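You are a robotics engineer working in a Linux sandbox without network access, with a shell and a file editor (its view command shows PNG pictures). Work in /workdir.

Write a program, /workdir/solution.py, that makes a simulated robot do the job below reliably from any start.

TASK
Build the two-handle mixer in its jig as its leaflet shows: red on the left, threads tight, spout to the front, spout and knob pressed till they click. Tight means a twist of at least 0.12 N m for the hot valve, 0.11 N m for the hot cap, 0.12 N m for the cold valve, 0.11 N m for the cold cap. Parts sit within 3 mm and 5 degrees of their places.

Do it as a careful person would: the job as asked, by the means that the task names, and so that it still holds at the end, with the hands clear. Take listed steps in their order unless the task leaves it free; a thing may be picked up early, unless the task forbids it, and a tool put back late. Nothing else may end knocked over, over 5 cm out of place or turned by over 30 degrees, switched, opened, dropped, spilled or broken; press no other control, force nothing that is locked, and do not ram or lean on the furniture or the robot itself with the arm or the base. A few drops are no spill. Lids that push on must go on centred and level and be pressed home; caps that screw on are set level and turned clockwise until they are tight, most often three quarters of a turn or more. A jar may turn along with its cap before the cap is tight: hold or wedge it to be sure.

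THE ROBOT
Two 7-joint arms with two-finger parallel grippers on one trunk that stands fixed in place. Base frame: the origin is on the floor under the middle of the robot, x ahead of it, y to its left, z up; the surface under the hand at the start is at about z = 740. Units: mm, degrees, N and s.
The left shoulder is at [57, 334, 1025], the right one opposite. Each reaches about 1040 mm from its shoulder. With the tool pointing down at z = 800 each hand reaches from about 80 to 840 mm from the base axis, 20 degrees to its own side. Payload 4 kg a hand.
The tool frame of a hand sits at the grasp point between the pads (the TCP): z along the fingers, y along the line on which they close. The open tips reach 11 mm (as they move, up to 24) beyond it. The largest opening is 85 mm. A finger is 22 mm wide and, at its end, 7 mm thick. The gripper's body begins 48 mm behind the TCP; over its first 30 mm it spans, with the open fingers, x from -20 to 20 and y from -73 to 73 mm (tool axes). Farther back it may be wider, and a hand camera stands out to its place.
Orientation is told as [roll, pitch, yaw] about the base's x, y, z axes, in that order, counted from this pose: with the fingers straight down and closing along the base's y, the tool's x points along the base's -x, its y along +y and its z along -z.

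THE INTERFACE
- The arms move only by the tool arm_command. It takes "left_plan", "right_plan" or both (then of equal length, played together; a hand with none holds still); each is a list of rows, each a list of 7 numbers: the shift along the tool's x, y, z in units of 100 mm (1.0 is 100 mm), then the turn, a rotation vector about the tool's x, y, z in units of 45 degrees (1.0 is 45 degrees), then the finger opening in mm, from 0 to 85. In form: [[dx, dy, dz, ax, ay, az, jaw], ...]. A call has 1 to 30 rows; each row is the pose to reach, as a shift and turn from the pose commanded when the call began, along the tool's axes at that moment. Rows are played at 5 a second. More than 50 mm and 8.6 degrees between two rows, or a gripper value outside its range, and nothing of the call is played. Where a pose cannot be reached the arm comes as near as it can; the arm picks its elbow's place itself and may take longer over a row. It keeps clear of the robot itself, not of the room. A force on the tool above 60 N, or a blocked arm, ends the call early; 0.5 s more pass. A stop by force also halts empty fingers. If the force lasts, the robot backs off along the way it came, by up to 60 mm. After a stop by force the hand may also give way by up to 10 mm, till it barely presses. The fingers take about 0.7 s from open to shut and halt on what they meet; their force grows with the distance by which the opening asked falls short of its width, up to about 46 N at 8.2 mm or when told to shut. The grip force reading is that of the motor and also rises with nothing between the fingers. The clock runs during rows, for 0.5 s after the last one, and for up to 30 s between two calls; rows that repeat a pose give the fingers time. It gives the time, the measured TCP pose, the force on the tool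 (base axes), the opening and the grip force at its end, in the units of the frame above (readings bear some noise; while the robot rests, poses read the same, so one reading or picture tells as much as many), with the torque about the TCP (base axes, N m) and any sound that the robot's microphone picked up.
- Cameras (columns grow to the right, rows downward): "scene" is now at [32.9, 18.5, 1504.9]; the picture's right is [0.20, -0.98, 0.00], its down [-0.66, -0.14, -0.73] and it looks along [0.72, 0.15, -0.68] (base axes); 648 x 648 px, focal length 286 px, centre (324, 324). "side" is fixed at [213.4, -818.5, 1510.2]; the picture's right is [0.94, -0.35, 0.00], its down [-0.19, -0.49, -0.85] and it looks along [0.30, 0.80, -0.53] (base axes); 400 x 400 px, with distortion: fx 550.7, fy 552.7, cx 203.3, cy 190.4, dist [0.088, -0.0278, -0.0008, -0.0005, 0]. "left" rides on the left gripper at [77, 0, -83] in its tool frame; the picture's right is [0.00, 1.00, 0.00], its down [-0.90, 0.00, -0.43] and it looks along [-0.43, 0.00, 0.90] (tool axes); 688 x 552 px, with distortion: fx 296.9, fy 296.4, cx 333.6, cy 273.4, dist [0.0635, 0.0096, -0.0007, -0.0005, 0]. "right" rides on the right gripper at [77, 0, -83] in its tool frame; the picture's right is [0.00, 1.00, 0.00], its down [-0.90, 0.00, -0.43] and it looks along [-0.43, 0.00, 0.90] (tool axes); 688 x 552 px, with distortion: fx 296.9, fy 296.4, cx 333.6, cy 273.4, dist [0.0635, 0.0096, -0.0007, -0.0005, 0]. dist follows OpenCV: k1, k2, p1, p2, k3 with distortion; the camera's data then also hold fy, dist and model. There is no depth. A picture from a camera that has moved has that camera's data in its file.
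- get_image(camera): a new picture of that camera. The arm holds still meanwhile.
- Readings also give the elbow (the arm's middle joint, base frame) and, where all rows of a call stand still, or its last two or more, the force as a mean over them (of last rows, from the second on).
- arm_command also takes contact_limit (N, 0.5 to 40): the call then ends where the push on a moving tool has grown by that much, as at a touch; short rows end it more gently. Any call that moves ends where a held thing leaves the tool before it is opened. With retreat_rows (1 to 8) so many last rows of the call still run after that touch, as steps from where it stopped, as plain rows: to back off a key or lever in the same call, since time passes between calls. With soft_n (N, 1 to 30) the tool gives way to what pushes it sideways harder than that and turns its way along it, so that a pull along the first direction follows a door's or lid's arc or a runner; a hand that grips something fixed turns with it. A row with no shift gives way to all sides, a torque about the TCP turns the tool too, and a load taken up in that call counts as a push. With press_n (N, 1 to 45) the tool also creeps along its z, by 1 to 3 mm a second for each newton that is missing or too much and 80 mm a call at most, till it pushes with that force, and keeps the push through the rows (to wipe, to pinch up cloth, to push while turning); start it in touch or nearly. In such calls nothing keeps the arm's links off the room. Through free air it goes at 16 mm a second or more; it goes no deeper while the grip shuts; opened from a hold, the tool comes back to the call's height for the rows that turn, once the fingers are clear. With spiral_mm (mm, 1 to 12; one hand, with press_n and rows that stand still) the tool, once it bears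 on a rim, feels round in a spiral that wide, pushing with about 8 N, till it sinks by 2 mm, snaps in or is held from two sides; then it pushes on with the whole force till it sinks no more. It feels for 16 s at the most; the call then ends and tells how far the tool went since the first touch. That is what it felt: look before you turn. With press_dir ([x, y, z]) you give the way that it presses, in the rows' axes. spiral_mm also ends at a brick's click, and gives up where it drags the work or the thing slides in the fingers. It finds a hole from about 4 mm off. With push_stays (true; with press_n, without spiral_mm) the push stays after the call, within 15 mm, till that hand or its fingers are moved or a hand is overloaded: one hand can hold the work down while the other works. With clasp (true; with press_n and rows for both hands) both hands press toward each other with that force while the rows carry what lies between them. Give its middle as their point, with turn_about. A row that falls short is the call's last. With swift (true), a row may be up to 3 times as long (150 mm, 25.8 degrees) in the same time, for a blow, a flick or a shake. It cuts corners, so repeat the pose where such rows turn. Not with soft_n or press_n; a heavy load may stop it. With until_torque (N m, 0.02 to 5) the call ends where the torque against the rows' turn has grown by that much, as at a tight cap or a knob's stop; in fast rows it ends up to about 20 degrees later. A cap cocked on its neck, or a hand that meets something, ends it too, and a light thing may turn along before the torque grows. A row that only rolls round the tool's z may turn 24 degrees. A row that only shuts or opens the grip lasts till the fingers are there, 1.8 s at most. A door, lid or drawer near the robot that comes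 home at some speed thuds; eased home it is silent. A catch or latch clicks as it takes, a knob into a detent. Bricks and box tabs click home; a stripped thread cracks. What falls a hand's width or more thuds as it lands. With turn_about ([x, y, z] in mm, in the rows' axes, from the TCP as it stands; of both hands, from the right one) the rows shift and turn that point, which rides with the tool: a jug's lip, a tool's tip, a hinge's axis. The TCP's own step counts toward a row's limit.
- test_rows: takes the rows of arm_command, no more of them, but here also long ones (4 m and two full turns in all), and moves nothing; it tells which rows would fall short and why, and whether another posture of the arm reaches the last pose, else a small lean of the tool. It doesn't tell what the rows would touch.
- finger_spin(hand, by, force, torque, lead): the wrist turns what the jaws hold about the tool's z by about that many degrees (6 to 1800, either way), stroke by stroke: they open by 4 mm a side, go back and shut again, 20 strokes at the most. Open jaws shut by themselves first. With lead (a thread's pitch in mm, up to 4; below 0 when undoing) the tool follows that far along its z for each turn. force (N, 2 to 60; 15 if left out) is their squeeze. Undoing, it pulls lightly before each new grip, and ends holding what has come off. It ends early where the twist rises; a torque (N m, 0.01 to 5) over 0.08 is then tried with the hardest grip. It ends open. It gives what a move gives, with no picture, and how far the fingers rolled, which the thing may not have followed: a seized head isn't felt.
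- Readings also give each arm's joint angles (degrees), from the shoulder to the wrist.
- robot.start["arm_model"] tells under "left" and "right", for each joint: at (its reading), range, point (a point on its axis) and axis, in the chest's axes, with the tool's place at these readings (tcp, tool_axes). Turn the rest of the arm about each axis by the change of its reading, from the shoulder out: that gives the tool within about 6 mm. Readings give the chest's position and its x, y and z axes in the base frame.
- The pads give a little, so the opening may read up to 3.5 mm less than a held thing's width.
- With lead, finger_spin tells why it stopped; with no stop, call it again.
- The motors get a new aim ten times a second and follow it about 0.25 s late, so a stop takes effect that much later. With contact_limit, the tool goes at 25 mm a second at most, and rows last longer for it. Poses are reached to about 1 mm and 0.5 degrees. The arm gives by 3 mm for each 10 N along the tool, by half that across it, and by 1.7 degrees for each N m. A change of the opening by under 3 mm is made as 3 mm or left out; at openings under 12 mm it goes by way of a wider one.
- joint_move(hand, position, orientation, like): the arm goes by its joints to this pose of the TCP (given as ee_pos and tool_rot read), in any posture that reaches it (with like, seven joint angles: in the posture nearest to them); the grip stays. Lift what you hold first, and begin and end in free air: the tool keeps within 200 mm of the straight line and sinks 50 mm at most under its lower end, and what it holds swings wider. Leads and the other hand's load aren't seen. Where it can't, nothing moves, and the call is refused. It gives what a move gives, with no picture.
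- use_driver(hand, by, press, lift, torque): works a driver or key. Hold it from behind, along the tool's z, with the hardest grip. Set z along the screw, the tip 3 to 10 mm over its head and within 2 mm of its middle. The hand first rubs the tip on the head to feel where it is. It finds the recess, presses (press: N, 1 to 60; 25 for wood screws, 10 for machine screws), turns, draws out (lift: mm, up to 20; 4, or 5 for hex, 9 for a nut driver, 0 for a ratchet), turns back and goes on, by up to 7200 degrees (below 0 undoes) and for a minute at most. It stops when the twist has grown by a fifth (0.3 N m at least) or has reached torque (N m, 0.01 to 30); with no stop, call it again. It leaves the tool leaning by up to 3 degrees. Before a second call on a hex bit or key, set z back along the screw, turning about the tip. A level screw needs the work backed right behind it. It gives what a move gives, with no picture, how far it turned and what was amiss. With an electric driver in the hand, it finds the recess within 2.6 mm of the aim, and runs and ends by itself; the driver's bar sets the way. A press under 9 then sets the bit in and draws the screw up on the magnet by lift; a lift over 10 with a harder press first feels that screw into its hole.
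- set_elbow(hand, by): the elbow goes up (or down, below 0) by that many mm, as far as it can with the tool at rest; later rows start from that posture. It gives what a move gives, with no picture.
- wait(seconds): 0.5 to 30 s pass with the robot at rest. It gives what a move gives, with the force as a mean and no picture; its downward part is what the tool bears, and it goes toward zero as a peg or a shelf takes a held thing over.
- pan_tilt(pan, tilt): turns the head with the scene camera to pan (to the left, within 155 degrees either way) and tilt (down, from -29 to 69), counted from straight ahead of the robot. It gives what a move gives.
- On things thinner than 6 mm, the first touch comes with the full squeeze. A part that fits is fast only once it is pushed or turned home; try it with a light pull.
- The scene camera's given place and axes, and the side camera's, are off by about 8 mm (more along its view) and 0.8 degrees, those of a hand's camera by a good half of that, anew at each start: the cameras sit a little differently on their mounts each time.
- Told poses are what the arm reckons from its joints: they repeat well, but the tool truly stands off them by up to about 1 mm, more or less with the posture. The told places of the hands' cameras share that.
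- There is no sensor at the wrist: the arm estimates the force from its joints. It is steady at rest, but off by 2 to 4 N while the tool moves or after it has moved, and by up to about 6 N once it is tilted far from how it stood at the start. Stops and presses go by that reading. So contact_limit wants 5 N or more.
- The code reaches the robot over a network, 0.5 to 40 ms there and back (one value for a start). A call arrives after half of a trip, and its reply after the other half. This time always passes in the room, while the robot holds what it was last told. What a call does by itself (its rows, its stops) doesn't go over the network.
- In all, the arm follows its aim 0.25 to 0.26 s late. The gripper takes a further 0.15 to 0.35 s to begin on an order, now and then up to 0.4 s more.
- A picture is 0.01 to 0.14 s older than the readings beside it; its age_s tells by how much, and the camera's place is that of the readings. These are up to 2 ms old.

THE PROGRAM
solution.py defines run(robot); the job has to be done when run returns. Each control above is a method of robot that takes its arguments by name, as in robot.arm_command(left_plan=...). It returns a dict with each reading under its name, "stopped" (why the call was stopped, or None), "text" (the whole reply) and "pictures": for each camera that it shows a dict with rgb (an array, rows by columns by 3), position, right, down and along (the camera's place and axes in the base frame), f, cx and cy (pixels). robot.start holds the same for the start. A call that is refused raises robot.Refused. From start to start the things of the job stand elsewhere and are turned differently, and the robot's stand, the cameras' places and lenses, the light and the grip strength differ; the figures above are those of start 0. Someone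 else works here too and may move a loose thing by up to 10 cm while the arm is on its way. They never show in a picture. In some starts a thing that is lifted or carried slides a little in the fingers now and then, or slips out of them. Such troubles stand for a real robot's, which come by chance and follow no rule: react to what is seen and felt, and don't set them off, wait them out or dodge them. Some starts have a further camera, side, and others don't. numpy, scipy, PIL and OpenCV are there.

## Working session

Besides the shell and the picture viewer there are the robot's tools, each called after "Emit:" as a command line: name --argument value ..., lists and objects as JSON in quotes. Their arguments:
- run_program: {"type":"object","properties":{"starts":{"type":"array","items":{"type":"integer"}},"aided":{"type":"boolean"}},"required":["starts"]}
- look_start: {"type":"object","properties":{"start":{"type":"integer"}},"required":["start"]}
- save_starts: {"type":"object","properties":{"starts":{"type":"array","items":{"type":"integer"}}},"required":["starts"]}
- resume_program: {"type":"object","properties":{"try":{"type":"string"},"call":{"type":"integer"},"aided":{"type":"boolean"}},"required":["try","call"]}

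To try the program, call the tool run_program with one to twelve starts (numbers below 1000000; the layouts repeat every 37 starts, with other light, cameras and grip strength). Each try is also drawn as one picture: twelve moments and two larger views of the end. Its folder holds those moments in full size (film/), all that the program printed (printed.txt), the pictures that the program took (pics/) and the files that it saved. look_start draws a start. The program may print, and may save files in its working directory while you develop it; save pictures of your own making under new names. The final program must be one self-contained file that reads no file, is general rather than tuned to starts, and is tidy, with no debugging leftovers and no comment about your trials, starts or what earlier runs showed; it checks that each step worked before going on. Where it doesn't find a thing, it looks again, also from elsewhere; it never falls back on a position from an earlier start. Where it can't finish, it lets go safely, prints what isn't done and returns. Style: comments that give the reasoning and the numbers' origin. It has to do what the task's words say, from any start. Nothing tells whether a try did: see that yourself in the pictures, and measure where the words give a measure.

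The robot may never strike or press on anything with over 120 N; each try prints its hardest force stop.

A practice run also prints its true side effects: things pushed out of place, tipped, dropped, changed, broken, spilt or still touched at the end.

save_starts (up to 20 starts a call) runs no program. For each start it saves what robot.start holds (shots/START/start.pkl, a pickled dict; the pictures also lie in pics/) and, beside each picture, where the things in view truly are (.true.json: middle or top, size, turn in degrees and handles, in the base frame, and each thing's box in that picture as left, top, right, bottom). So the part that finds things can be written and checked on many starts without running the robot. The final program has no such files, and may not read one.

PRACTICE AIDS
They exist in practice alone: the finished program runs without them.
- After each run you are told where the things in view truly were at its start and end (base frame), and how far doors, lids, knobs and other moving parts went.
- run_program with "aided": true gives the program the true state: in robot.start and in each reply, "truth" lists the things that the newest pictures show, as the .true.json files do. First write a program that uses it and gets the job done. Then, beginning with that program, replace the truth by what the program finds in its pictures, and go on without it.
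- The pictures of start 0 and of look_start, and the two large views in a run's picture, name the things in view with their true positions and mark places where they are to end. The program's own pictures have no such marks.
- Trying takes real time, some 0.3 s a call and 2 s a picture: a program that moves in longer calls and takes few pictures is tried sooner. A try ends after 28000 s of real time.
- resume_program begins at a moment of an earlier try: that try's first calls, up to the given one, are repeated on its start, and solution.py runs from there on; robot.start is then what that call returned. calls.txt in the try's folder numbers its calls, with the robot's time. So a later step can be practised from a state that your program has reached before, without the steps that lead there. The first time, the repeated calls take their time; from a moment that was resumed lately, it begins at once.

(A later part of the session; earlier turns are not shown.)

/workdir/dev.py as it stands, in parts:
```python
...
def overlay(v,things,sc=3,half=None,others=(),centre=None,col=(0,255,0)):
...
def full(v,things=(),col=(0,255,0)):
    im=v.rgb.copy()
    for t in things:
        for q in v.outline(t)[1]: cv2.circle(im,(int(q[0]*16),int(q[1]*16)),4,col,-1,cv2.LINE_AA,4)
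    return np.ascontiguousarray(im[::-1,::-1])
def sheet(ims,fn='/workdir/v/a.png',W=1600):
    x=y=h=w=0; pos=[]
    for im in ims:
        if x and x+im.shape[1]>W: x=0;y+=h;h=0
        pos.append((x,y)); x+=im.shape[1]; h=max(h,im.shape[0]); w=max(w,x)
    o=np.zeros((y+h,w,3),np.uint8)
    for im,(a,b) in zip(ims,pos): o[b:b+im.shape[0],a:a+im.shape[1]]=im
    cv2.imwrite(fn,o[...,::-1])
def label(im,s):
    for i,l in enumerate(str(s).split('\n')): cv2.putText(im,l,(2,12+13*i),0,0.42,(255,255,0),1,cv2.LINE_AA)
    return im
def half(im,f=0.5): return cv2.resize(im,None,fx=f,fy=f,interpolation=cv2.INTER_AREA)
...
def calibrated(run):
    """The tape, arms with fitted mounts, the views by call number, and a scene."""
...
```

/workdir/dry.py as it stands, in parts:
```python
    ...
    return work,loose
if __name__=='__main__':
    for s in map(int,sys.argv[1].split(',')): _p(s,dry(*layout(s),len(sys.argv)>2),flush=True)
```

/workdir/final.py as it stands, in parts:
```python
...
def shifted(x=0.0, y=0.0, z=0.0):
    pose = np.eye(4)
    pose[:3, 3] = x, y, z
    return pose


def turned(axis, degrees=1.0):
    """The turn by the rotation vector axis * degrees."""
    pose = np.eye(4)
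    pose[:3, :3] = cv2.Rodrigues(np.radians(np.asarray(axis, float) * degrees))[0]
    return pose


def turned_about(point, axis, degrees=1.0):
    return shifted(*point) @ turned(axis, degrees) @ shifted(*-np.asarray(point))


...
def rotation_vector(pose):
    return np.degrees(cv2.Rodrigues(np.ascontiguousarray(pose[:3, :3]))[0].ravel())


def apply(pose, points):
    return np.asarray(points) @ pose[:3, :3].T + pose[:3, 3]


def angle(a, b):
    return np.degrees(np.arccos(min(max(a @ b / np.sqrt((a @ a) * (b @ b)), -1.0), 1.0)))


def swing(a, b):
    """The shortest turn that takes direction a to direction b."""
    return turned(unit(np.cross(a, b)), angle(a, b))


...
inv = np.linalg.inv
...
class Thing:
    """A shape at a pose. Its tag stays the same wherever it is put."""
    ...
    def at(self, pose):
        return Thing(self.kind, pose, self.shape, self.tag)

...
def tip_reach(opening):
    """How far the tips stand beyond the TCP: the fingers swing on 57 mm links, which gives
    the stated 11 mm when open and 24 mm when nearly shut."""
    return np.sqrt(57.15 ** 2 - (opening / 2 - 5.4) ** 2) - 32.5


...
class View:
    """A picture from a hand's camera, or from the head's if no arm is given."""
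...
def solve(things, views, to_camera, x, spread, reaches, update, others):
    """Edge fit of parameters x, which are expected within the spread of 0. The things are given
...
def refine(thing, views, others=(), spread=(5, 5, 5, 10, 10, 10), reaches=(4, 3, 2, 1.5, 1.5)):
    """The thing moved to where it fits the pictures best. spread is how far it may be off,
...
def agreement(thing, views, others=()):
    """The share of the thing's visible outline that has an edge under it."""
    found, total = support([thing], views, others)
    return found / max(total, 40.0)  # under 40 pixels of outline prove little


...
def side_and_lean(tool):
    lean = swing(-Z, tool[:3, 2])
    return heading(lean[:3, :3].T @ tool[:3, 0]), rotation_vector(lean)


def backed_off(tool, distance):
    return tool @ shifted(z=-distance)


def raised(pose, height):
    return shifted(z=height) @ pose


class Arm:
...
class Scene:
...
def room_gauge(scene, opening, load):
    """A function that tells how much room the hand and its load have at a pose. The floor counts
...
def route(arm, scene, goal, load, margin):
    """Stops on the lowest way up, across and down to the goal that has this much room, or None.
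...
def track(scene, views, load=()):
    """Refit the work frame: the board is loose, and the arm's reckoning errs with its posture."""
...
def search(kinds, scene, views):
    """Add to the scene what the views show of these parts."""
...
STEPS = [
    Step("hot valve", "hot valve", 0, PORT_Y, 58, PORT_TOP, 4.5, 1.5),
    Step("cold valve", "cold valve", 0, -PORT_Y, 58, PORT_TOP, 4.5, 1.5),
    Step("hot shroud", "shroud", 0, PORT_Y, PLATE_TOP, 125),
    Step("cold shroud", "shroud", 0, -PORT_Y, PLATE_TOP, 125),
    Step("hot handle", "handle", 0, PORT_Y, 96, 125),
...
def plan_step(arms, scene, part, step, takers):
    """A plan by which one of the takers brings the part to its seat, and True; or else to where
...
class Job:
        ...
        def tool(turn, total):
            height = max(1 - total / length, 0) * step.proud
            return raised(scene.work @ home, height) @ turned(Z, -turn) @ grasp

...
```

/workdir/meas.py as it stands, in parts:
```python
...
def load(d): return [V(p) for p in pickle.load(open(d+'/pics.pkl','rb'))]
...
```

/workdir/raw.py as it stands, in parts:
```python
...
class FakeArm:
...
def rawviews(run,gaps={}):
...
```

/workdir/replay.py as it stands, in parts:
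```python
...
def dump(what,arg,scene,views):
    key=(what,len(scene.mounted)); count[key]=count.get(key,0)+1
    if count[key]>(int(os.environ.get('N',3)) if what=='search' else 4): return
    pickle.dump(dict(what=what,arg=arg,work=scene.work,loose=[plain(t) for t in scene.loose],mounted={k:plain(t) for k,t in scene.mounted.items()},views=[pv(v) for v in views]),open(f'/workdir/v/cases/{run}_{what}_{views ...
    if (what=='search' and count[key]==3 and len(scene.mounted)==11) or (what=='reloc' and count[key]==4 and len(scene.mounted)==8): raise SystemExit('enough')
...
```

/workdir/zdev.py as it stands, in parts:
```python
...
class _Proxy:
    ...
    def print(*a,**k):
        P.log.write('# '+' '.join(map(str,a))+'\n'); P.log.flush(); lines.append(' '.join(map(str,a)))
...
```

```bash
cd /workdir && md5sum solution.py final.py && cat > t77.py <<'EOF'
# collect the spout's in-hand views (with the planned pose in the hand) from the logged tries
from dev import *
import re,os
out=[]
for run in sorted(r[5:] for b in ('034','036','038','041','043') for r in glob.glob(f'runs/{b}_start*')):
    L=open(f'runs/{run}/log.txt').read().split('\n')
    idx=[i for i,l in enumerate(L) if l.startswith('# plan spout True')]
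    if not idx: continue
    T=None
    for i in idx:
        pics=[]; ok=None
        for l in L[i+1:]:
            if l.startswith('# spout:') : break
            if l.startswith('#   lower'): ok=float(l.split()[-1]); break
            if ' get_i' in l: pics.append(int(l.split()[0]))
        if ok is None or len(pics)<2: continue
        if T is None: T,arms,V,scene=calibrated(run)
        v=V[pics[-1]]; v0=V[pics[0]]
        grip=next(n for n in range(pics[0],pics[-1]) if T[n][0]=='arm_command' and list(T[n][1].values())[0][-1][6]==0)
        a=Arm(None,dict(T[0][2],**{k:x for k,x in T[grip][2].items()}),v.arm.name)
        vs=[w for w in V.values() if w.n<=pics[0]][-3:]
        s=Scene(scene.work); s.keep_out=[]; search(['spout'],s,vs)
        if not s.loose: print(run,'none'); continue
        sp=refine(s.loose[0],vs); held=inv(a.pose)@sp.pose
        # the pads centre the riser and stand it square to them
        c=apply(held,np.array([0,0,apply(inv(held),(0,0,15))[2]])); ax=held[:3,2]
        held=shifted(y=-c[1])@turned_about(c,rotation_vector(swing(ax,ax*[1,0,1])))@held
        fa=type('A',(),{})(); 
        pic=dict(T[v.n][2]['pictures'][v.arm.name])
        out.append(dict(run=run,n=v.n,pic=pic,tool=v.tool,gap=v.opening,mount=v.arm.mount,colour=v.arm.board_colour,held=held,short=ok,work=scene.work))
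        print(run,v.n,ok,round(angle(held[:3,2],-Z)),round(agreement(Thing('spout',v.tool@held),[v]),2),flush=True)
from raw import rawviews
V,scene=rawviews('045_start1998',{500:32,508:17,516:17})
vs=[V[496],V[498],V[500]]; search(['spout'],scene,vs); sp=refine(scene.loose[0],vs); held=inv(V[500].tool@shifted(z=40))@sp.pose
for n in(508,516):
    v=V[n]; d=json.load(open(f'runs/045_start1998/pics/{n}_left.json')); d['rgb']=v.rgb
    out.append(dict(run='045_start1998',n=n,pic=d,tool=v.tool,gap=17,mount=v.arm.mount,colour=v.arm.board_colour,held=held,short=99,work=scene.work))
pickle.dump(out,open('v/inhand.pkl','wb'))
EOF
timeout 570 python t77.py > v/t77.log 2>&1; awk '{printf "%-38s", $0; if (NR%4==0) print ""}' v/t77.log
```

```text
2cc132cb42e03a142d8541035d673da2  solution.py
2cc132cb42e03a142d8541035d673da2  final.py
Traceback (most recent call last):      File "/workdir/t77.py", line 17, in <module>    if T is None: T,arms,V,scene=calibrated(run)                                 ~~~~~~~~~~^^^^^
  File "/workdir/dev.py", line 67, in calibrated    T,arms,V=tapeviews(run); fn=f'/workdir/v/cal_{run}.pkl'             ~~~~~~~~~^^^^^             File "/workdir/dev.py", line 13, in tapeviews
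    T=tape(run); readings=dict(T[0][2]); arms={n:Arm(None,readings,n) for n in('left','right')}; V=[]; truth=[]  File "/workdir/dev.py", line 5, in tape    f=open(f'/workdir/runs/{run}/tape.pkl','rb'); T=pickle.load(f)FileNotFoundError: [Errno 2] No such file or directory: '/workdir/runs/034_start10/tape.pkl'
```

```bash
cd /workdir && ls runs/*/tape.pkl | wc -l; sed -i "s|    L=open(f'runs/{run}/log.txt')|    if not os.path.exists(f'runs/{run}/tape.pkl'): continue\n    L=open(f'runs/{run}/log.txt')|" t77.py; timeout 570 python t77.py > v/t77.log 2>&1; awk '{printf "%-38s", $0; if (NR%4==0) print ""}' v/t77.log
```

```text
51
036_start25 584 -2.2 40 0.47          036_start26 475 -2.6 40 0.58          036_start27 566 0.9 63 0.22           036_start28 none                      
036_start29 551 -2.4 40 0.5           036_start30 520 -2.8 10 0.42          036_start31 519 -1.1 30 0.35          036_start33 542 3.0 40 0.25           
038_start15 531 -1.4 40 0.24          038_start21 497 -2.3 30 0.06          038_start21 606 -2.3 28 0.11          038_start3 484 -2.1 40 0.66           
038_start34 510 -2.7 40 0.23          038_start35 499 22.0 10 0.45          038_start36 489 -2.9 40 0.24          038_start6 473 -2.1 30 0.33           
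038_start66 541 -1.2 41 0.17          038_start70 485 -2.0 39 0.56          041_start111 468 -2.1 30 0.25         041_start113 474 -1.6 10 0.31         
041_start118 469 -1.9 40 0.54         041_start124 494 -1.2 40 0.41         041_start125 529 -1.9 40 0.62         041_start128 550 -1.9 40 0.53         
041_start132 500 -1.5 39 0.46         041_start143 518 -1.1 40 0.52         043_start200 634 -1.2 40 0.6          043_start205 614 -2.0 40 0.18         
043_start209 554 -2.2 40 0.57         043_start215 517 -2.1 10 0.32         043_start226 547 -1.8 40 0.47         043_start232 580 -2.3 31 0.31         
043_start235 619 -0.8 40 0.56         043_start239 530 -2.0 40 0.35         043_start246 515 3.3 40 0.27          
```

```bash
cd /workdir && cat > t78.py <<'EOF'
from raw import *
D=pickle.load(open('v/inhand.pkl','rb'))
def mk(d):
    a=FakeArm('left'); a.pose=d['tool']; a.gap=d['gap']; a.mount=d['mount']; a.mount_doubt=2.0; a.board_colour=d['colour']
    return View(d['pic'],a)
def in_hand(load,view,R=(20,14,10,6,4,3,2,1.5),sp=(4,0.3,4,4,0.7,4)):
    pads=shifted(z=tip_reach(view.opening)-8); to_view=inv(view.camera); fits=[]
    down=view.tool[:3,:3].T@-Z*[1,0,1]
    for sag,sw in itertools.product(range(0,41,5),(-10,0,10)):
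        start=inv(pads)@shifted(*sag*down)@load.pose
        def pose(x): return view.tool@pads@shifted(*x[:3])@turned((x[4],sw+x[3],0))@start@turned(Z,x[5])
        x=solve([load.at(np.eye(4))],[view],lambda x,view:to_view@pose(x),np.zeros(6),sp,R,pose,())
        f=load.at(pose(x)); fits.append((agreement(f,[view]),sag,sw,f))
    return sorted(fits,key=lambda f:-f[0])
if __name__=='__main__':
  ims=[]
  for d in D:
    v=mk(d); load=Thing('spout',d['held']); t0=time.time(); F=in_hand(load,v); e=v.tool@d['held']
    s=f"{d['run'][1:3]}:{d['run'].split('start')[1]} s{d['short']} "
    for a,sag,sw,f in F[:2]: s+=f"| {a:.2f} {(f.pose-e)[:3,3].round(0)} t{angle(f.pose[:3,2],e[:3,2]):.0f} "
    print(s.replace('  ',' ').replace('. ',' ').replace('.]',']'),flush=True)
    ims.append(label(overlay(v,[F[0][3]],sc=260,half=260,centre=apply(v.tool,(30,0,-20))),d['run']))
  print(time.time()-t0); sheet(ims,W=1560)
EOF
python t78.py
```

```text
36:25 s-2.2 | 0.72 [-1 -0 -4] t0 | 0.62 [-1 -1 -3] t1 
36:26 s-2.6 | 0.76 [ 3 3 -2] t2 | 0.76 [ 3 3 -3] t2 
36:27 s0.9 | 0.40 [-12 -10 -3] t12 | 0.39 [-12 -10 -3] t12 
36:29 s-2.4 | 0.71 [ 5 4 -2] t3 | 0.70 [ 5 4 -2] t3 
36:30 s-2.8 | 0.53 [-25  1 -36] t11 | 0.47 [-18  1 -23] t9 
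36:31 s-1.1 | 0.69 [-0 2 -1] t1 | 0.68 [-0 2 -1] t1 
36:33 s3.0 | 0.76 [ 1 1 -9] t2 | 0.76 [ 1 1 -9] t2 
38:15 s-1.4 | 0.72 [ 0 0 -1] t1 | 0.71 [ 0 1 -2] t1 
38:21 s-2.3 | 0.54 [ 8 14 -24] t5 | 0.53 [ 8 13 -23] t4 
38:21 s-2.3 | 0.32 [-22 -25 -11] t9 | 0.32 [-23 -27 -6] t10 
38:3 s-2.1 | 0.75 [-1 -1 -3] t0 | 0.75 [-2 -1 -3] t1 
38:34 s-2.7 | 0.73 [-1 -1 0] t0 | 0.60 [ 1 2 -2] t1 
38:35 s22.0 | 0.51 [ 3 -0 -0] t2 | 0.51 [ 1 0 -3] t1 
38:36 s-2.9 | 0.79 [-2 -2 -3] t0 | 0.79 [-1 -2 -3] t0 
38:6 s-2.1 | 0.67 [-0 -0 -1] t1 | 0.67 [-0 -0 -1] t1 
38:66 s-1.2 | 0.70 [-2 -2 -2] t0 | 0.69 [-2 -2 -2] t0 
38:70 s-2.0 | 0.61 [-1 -1 -3] t0 | 0.59 [-1 -1 -3] t0 
41:111 s-2.1 | 0.70 [-1 -1 -1] t0 | 0.70 [-1 -1 -1] t1 
41:113 s-1.6 | 0.54 [-24 -3 -37] t10 | 0.52 [-2 -1 3] t1 
41:118 s-1.9 | 0.70 [-0 0 -1] t0 | 0.69 [-0 0 -1] t0 
41:124 s-1.2 | 0.81 [-1 -1 -3] t0 | 0.80 [-1 -1 -2] t0 
41:125 s-1.9 | 0.74 [-1 -0 -1] t0 | 0.72 [-0 0 -1] t0 
41:128 s-1.9 | 0.68 [-1 -1 -2] t1 | 0.68 [-1 -1 -2] t1 
41:132 s-1.5 | 0.60 [-0 -1 -2] t0 | 0.60 [-1 -1 -2] t1 
41:143 s-1.1 | 0.75 [-0 -0 -2] t0 | 0.74 [ 0 0 -2] t1 
43:200 s-1.2 | 0.78 [ 3 4 -3] t2 | 0.75 [-1 -1 -3] t0 
43:205 s-2.0 | 0.72 [-1 -1 -3] t0 | 0.72 [-1 -1 -3] t0 
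43:209 s-2.2 | 0.80 [ 2 1 -3] t1 | 0.80 [ 3 1 -3] t1 
43:215 s-2.1 | 0.50 [-10  1 -10] t7 | 0.49 [-5 1 -6] t3 
43:226 s-1.8 | 0.73 [-0 0 -2] t0 | 0.61 [-0 0 -2] t0 
43:232 s-2.3 | 0.72 [-0 1 2] t1 | 0.71 [-0 1 2] t1 
43:235 s-0.8 | 0.78 [-0 -0 -4] t0 | 0.78 [-0 -0 -4] t0 
43:239 s-2.0 | 0.70 [ 0 1 -2] t1 | 0.70 [ 0 1 -2] t1 
43:246 s3.3 | 0.73 [ 3 2 -9] t2 | 0.71 [ 4 2 -9] t3 
45:1998 s99 | 0.63 [ -4 -11 -32] t9 | 0.62 [ -4 -11 -32] t9 
45:1998 s99 | 0.62 [ -4 -10 -32] t9 | 0.61 [ -4 -10 -30] t9 
0.9292604923248291
```

View /workdir/v/a.png

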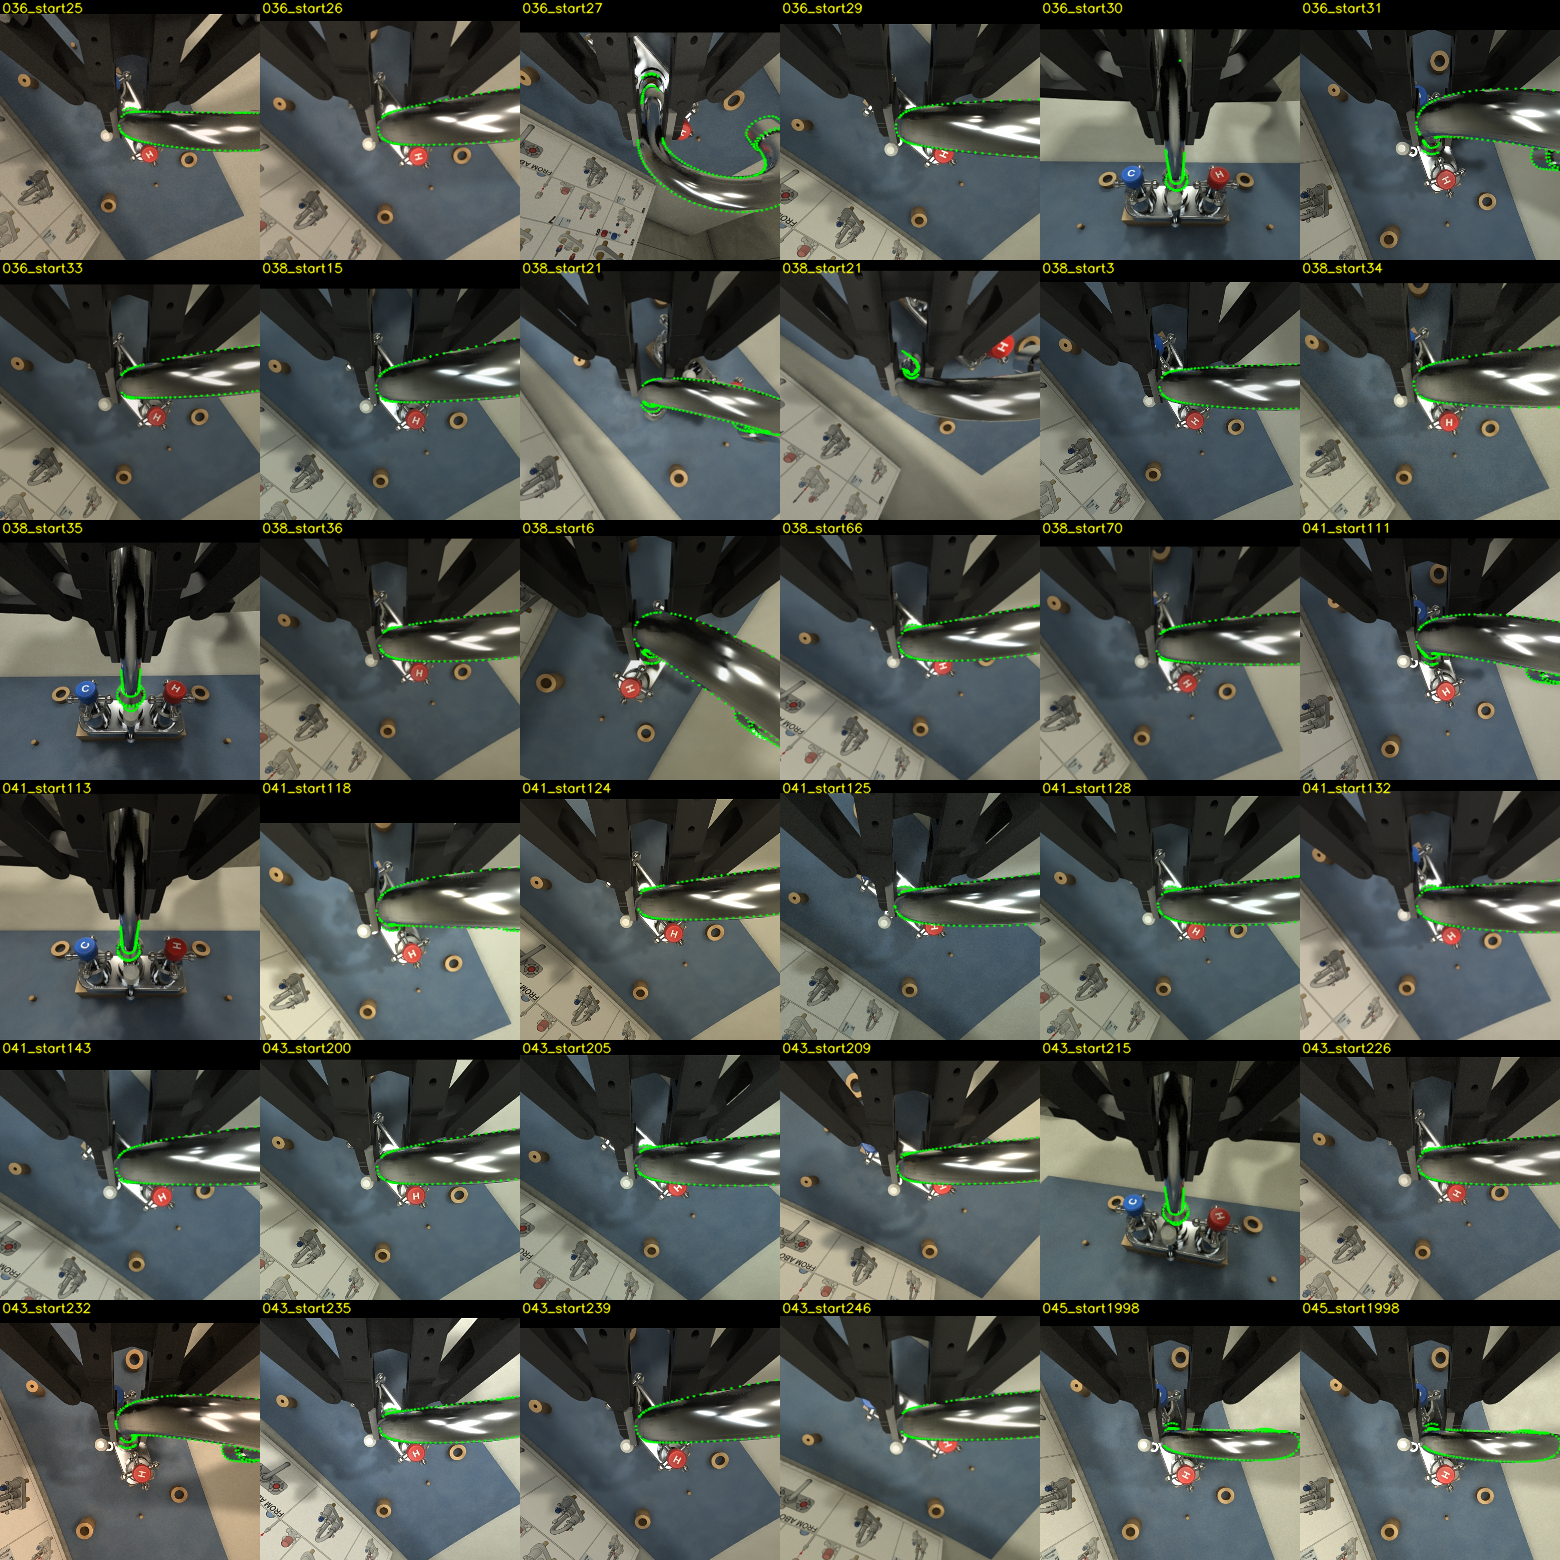

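```bash
cd /workdir && cat > t79.py <<'EOF'
from raw import *
V,scene=rawviews('045_start1998')
st=pickle.load(open('v/state2011.pkl','rb'))[2]; readings=dict(st); arms=[Arm(None,readings,n) for n in('left','right')]
for s in STEPS[:11]: scene.mounted[s.name]=Thing(s.kind,shifted(s.x,s.y,s.home))
vs=[V[n] for n in(537,539,541,543,545)]; track(scene,vs)
search(['spout'],scene,vs); sp=scene.loose[0]; print(apply(inv(scene.work),sp.centre),agreement(sp,vs))
plan,direct=plan_step(arms,scene,sp,STEPS[-1],arms); arm=plan.arm
tool=plan.take@plan.grasp; print(direct,plan.cost,plan.grip,apply(inv(scene.work),tool[:3,3]),side_and_lean(tool))
print('seen tool',apply(inv(scene.work),V[547].tool[:3,3]),side_and_lean(V[547].tool))
arm.aim=V[545].tool; arm.jaw=plan.grip.wide+plan.grip.play; readings['left_finger_gap']=85
print(route(arm,scene,backed_off(tool,40),None,4) is not None)
for op in(85,32): 
    room=room_gauge(scene,op,None); print(op,[round(room(backed_off(tool,b)),1) for b in range(0,130,10)],[round(room(raised(backed_off(tool,40),b)),1) for b in range(0,130,10)])
sheet([label(half(full(V[n],[sp]),0.75),n) for n in(543,545,547,569,571,573)],W=1560)
EOF
python t79.py; sed -n 489,530p runs/045_start1998/calls.txt | sed 's/ s arm_command//' | tr '\n' ';'
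```

```text
[199.13 221.52  10.79] 0.5442704418509542
False 4.442115565530087 Grip(narrow=21, wide=22, low=-2, high=2, slant=180, play=10, cost=0, centred=0) [181.15 267.42  28.49] (34.29458968571718, array([  9.02, -13.22,  -0.  ]))
seen tool [165.92 257.7   65.9 ] (33.94932450576111, array([ 13.45, -19.93,   0.  ]))
True
85 [7.5, 12.3, 15.0, 15.0, 15.0, 15.0, 15.0, 15.0, 15.0, 15.0, 15.0, 15.0, 15.0] [15.0, 15.0, 15.0, 15.0, 15.0, 15.0, 15.0, 15.0, 15.0, 15.0, 15.0, 15.0, 15.0]
32 [1.4, 5.3, 8.8, 15.0, 15.0, 15.0, 15.0, 15.0, 15.0, 15.0, 15.0, 15.0, 15.0] [15.0, 15.0, 15.0, 15.0, 15.0, 15.0, 15.0, 15.0, 15.0, 15.0, 15.0, 15.0, 15.0]
489 1093.2 s get_image;490 1113.4;491 1113.5 s get_image;492 1117.2;493 1117.2 s get_image;494 1123.6;495 1123.6 s get_image;496 1124.4;497 1125.8;498 1127.0;499 1128.5;500 1130.1;501 1131.2;502 1133.5;503 1135.6;504 1137.7;505 1138.9;506 1140.0;507 1140.8;508 1141.6;509 1143.0;510 1145.2;511 1146.4;512 1147.6;513 1148.8;514 1149.9;515 1154.2;516 1154.2 s get_image;517 1159.0;518 1159.0 s get_image;519 1161.6;520 1161.6 s get_image;521 1179.9;522 1180.0 s get_image;523 1185.3;524 1185.3 s get_image;525 1190.1;526 1190.1 s get_image;527 1191.1;528 1193.2;529 1194.6;530 1196.8;
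```

View /workdir/v/a.png

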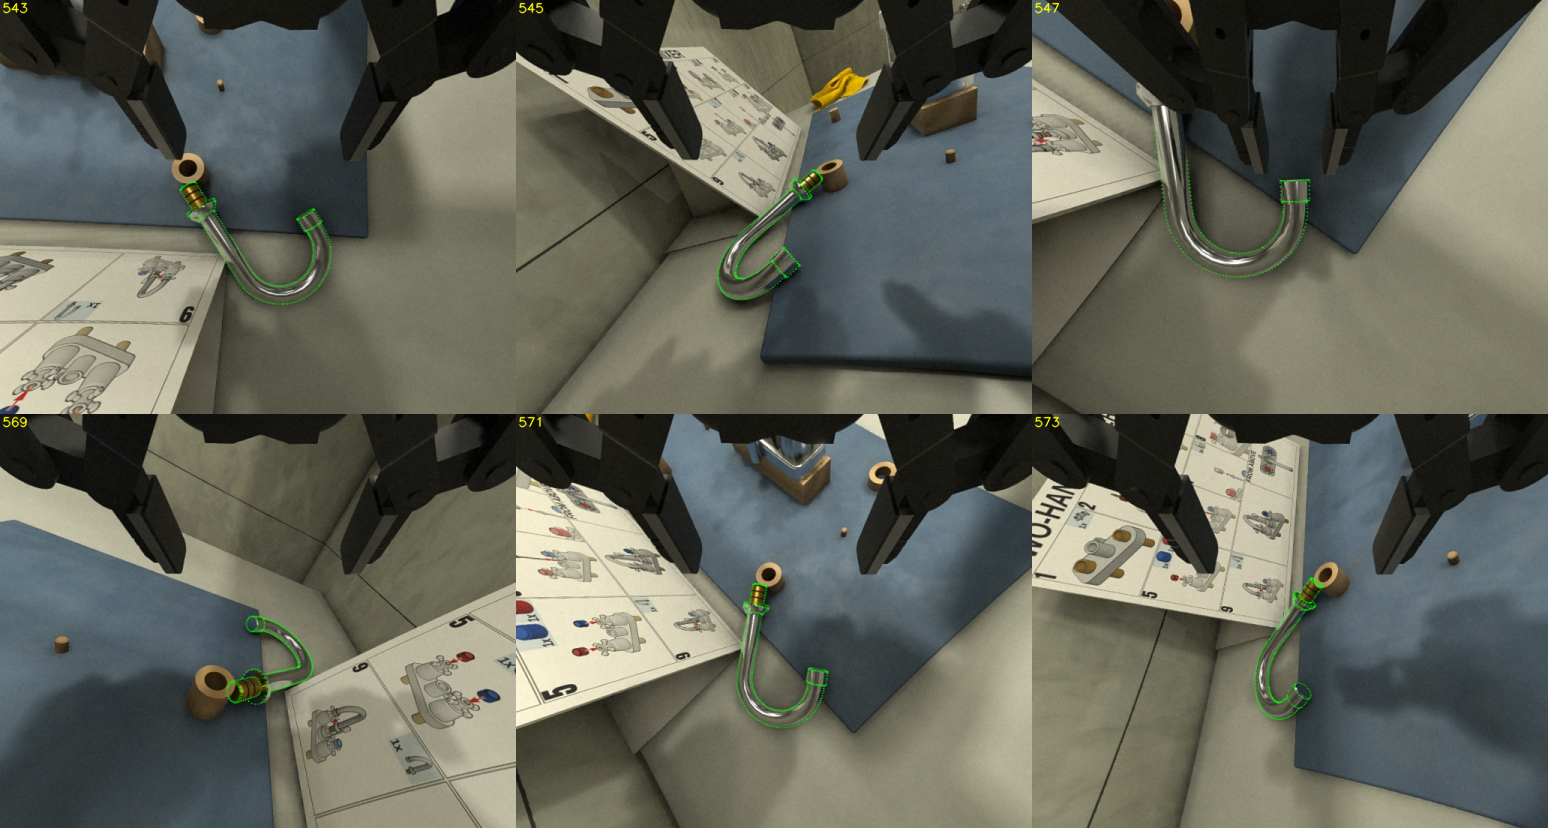

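```bash
cd /workdir && ls && wc -l src/*.py && md5sum solution.py final.py
```

```text
bench.py
crop.py
dev.py
dry.py
e1.py
e2.py
ed.py
ex1.py
ex2.py
ex3.py
ex4.py
ex5.py
ex6.py
final.py
final.sh
lg.sh
lib0.py
meas.py
mk.sh
p1.py
p2.py
p3.py
pics
q.sh
raw.py
replay.py
rp2.py
runs
sh.sh
shots
solution.py
src
stage.py
start0
t1.py
t10.py
t11.py
t12.py
t13.py
t14.py
t15.py
t16.py
t17.py
t18.py
t19.py
t2.py
t20.py
t21.py
t22.py
t23.py
t24.py
t25.py
t26.py
t27.py
t28.py
t29.py
t2g.py
t3.py
t30.py
t31.py
t32.py
t33.py
t34.py
t35.py
t36.py
t37.py
t38.py
t39.py
t4.py
t40.py
t41.py
t42.py
t43.py
t44.py
t45.py
t46.py
t47.py
t48.py
t49.py
t5.py
t50.py
t51.py
t52.py
t53.py
t54.py
t55.py
t56.py
t57.py
t58.py
t59.py
t6.py
t60.py
t61.py
t62.py
t63.py
t64.py
t65.py
t66.py
t67.py
t68.py
t69.py
t7.py
t70.py
t71.py
t72.py
t73.py
t74.py
t75.py
t76.py
t77.py
t78.py
t79.py
t8.py
t80.py
t81.py
t82.py
t9.py
tools_truth.py
tp.py
trc.py
unused.py
v
zdev.py
   358 src/a_base.py
   340 src/b_vision.py
   273 src/c_arm.py
   258 src/d_scene.py
   242 src/e_search.py
   255 src/f_plan.py
   162 src/g_steps.py
   652 src/h_job.py
  2540 total
2cc132cb42e03a142d8541035d673da2  solution.py
2cc132cb42e03a142d8541035d673da2  final.py
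```

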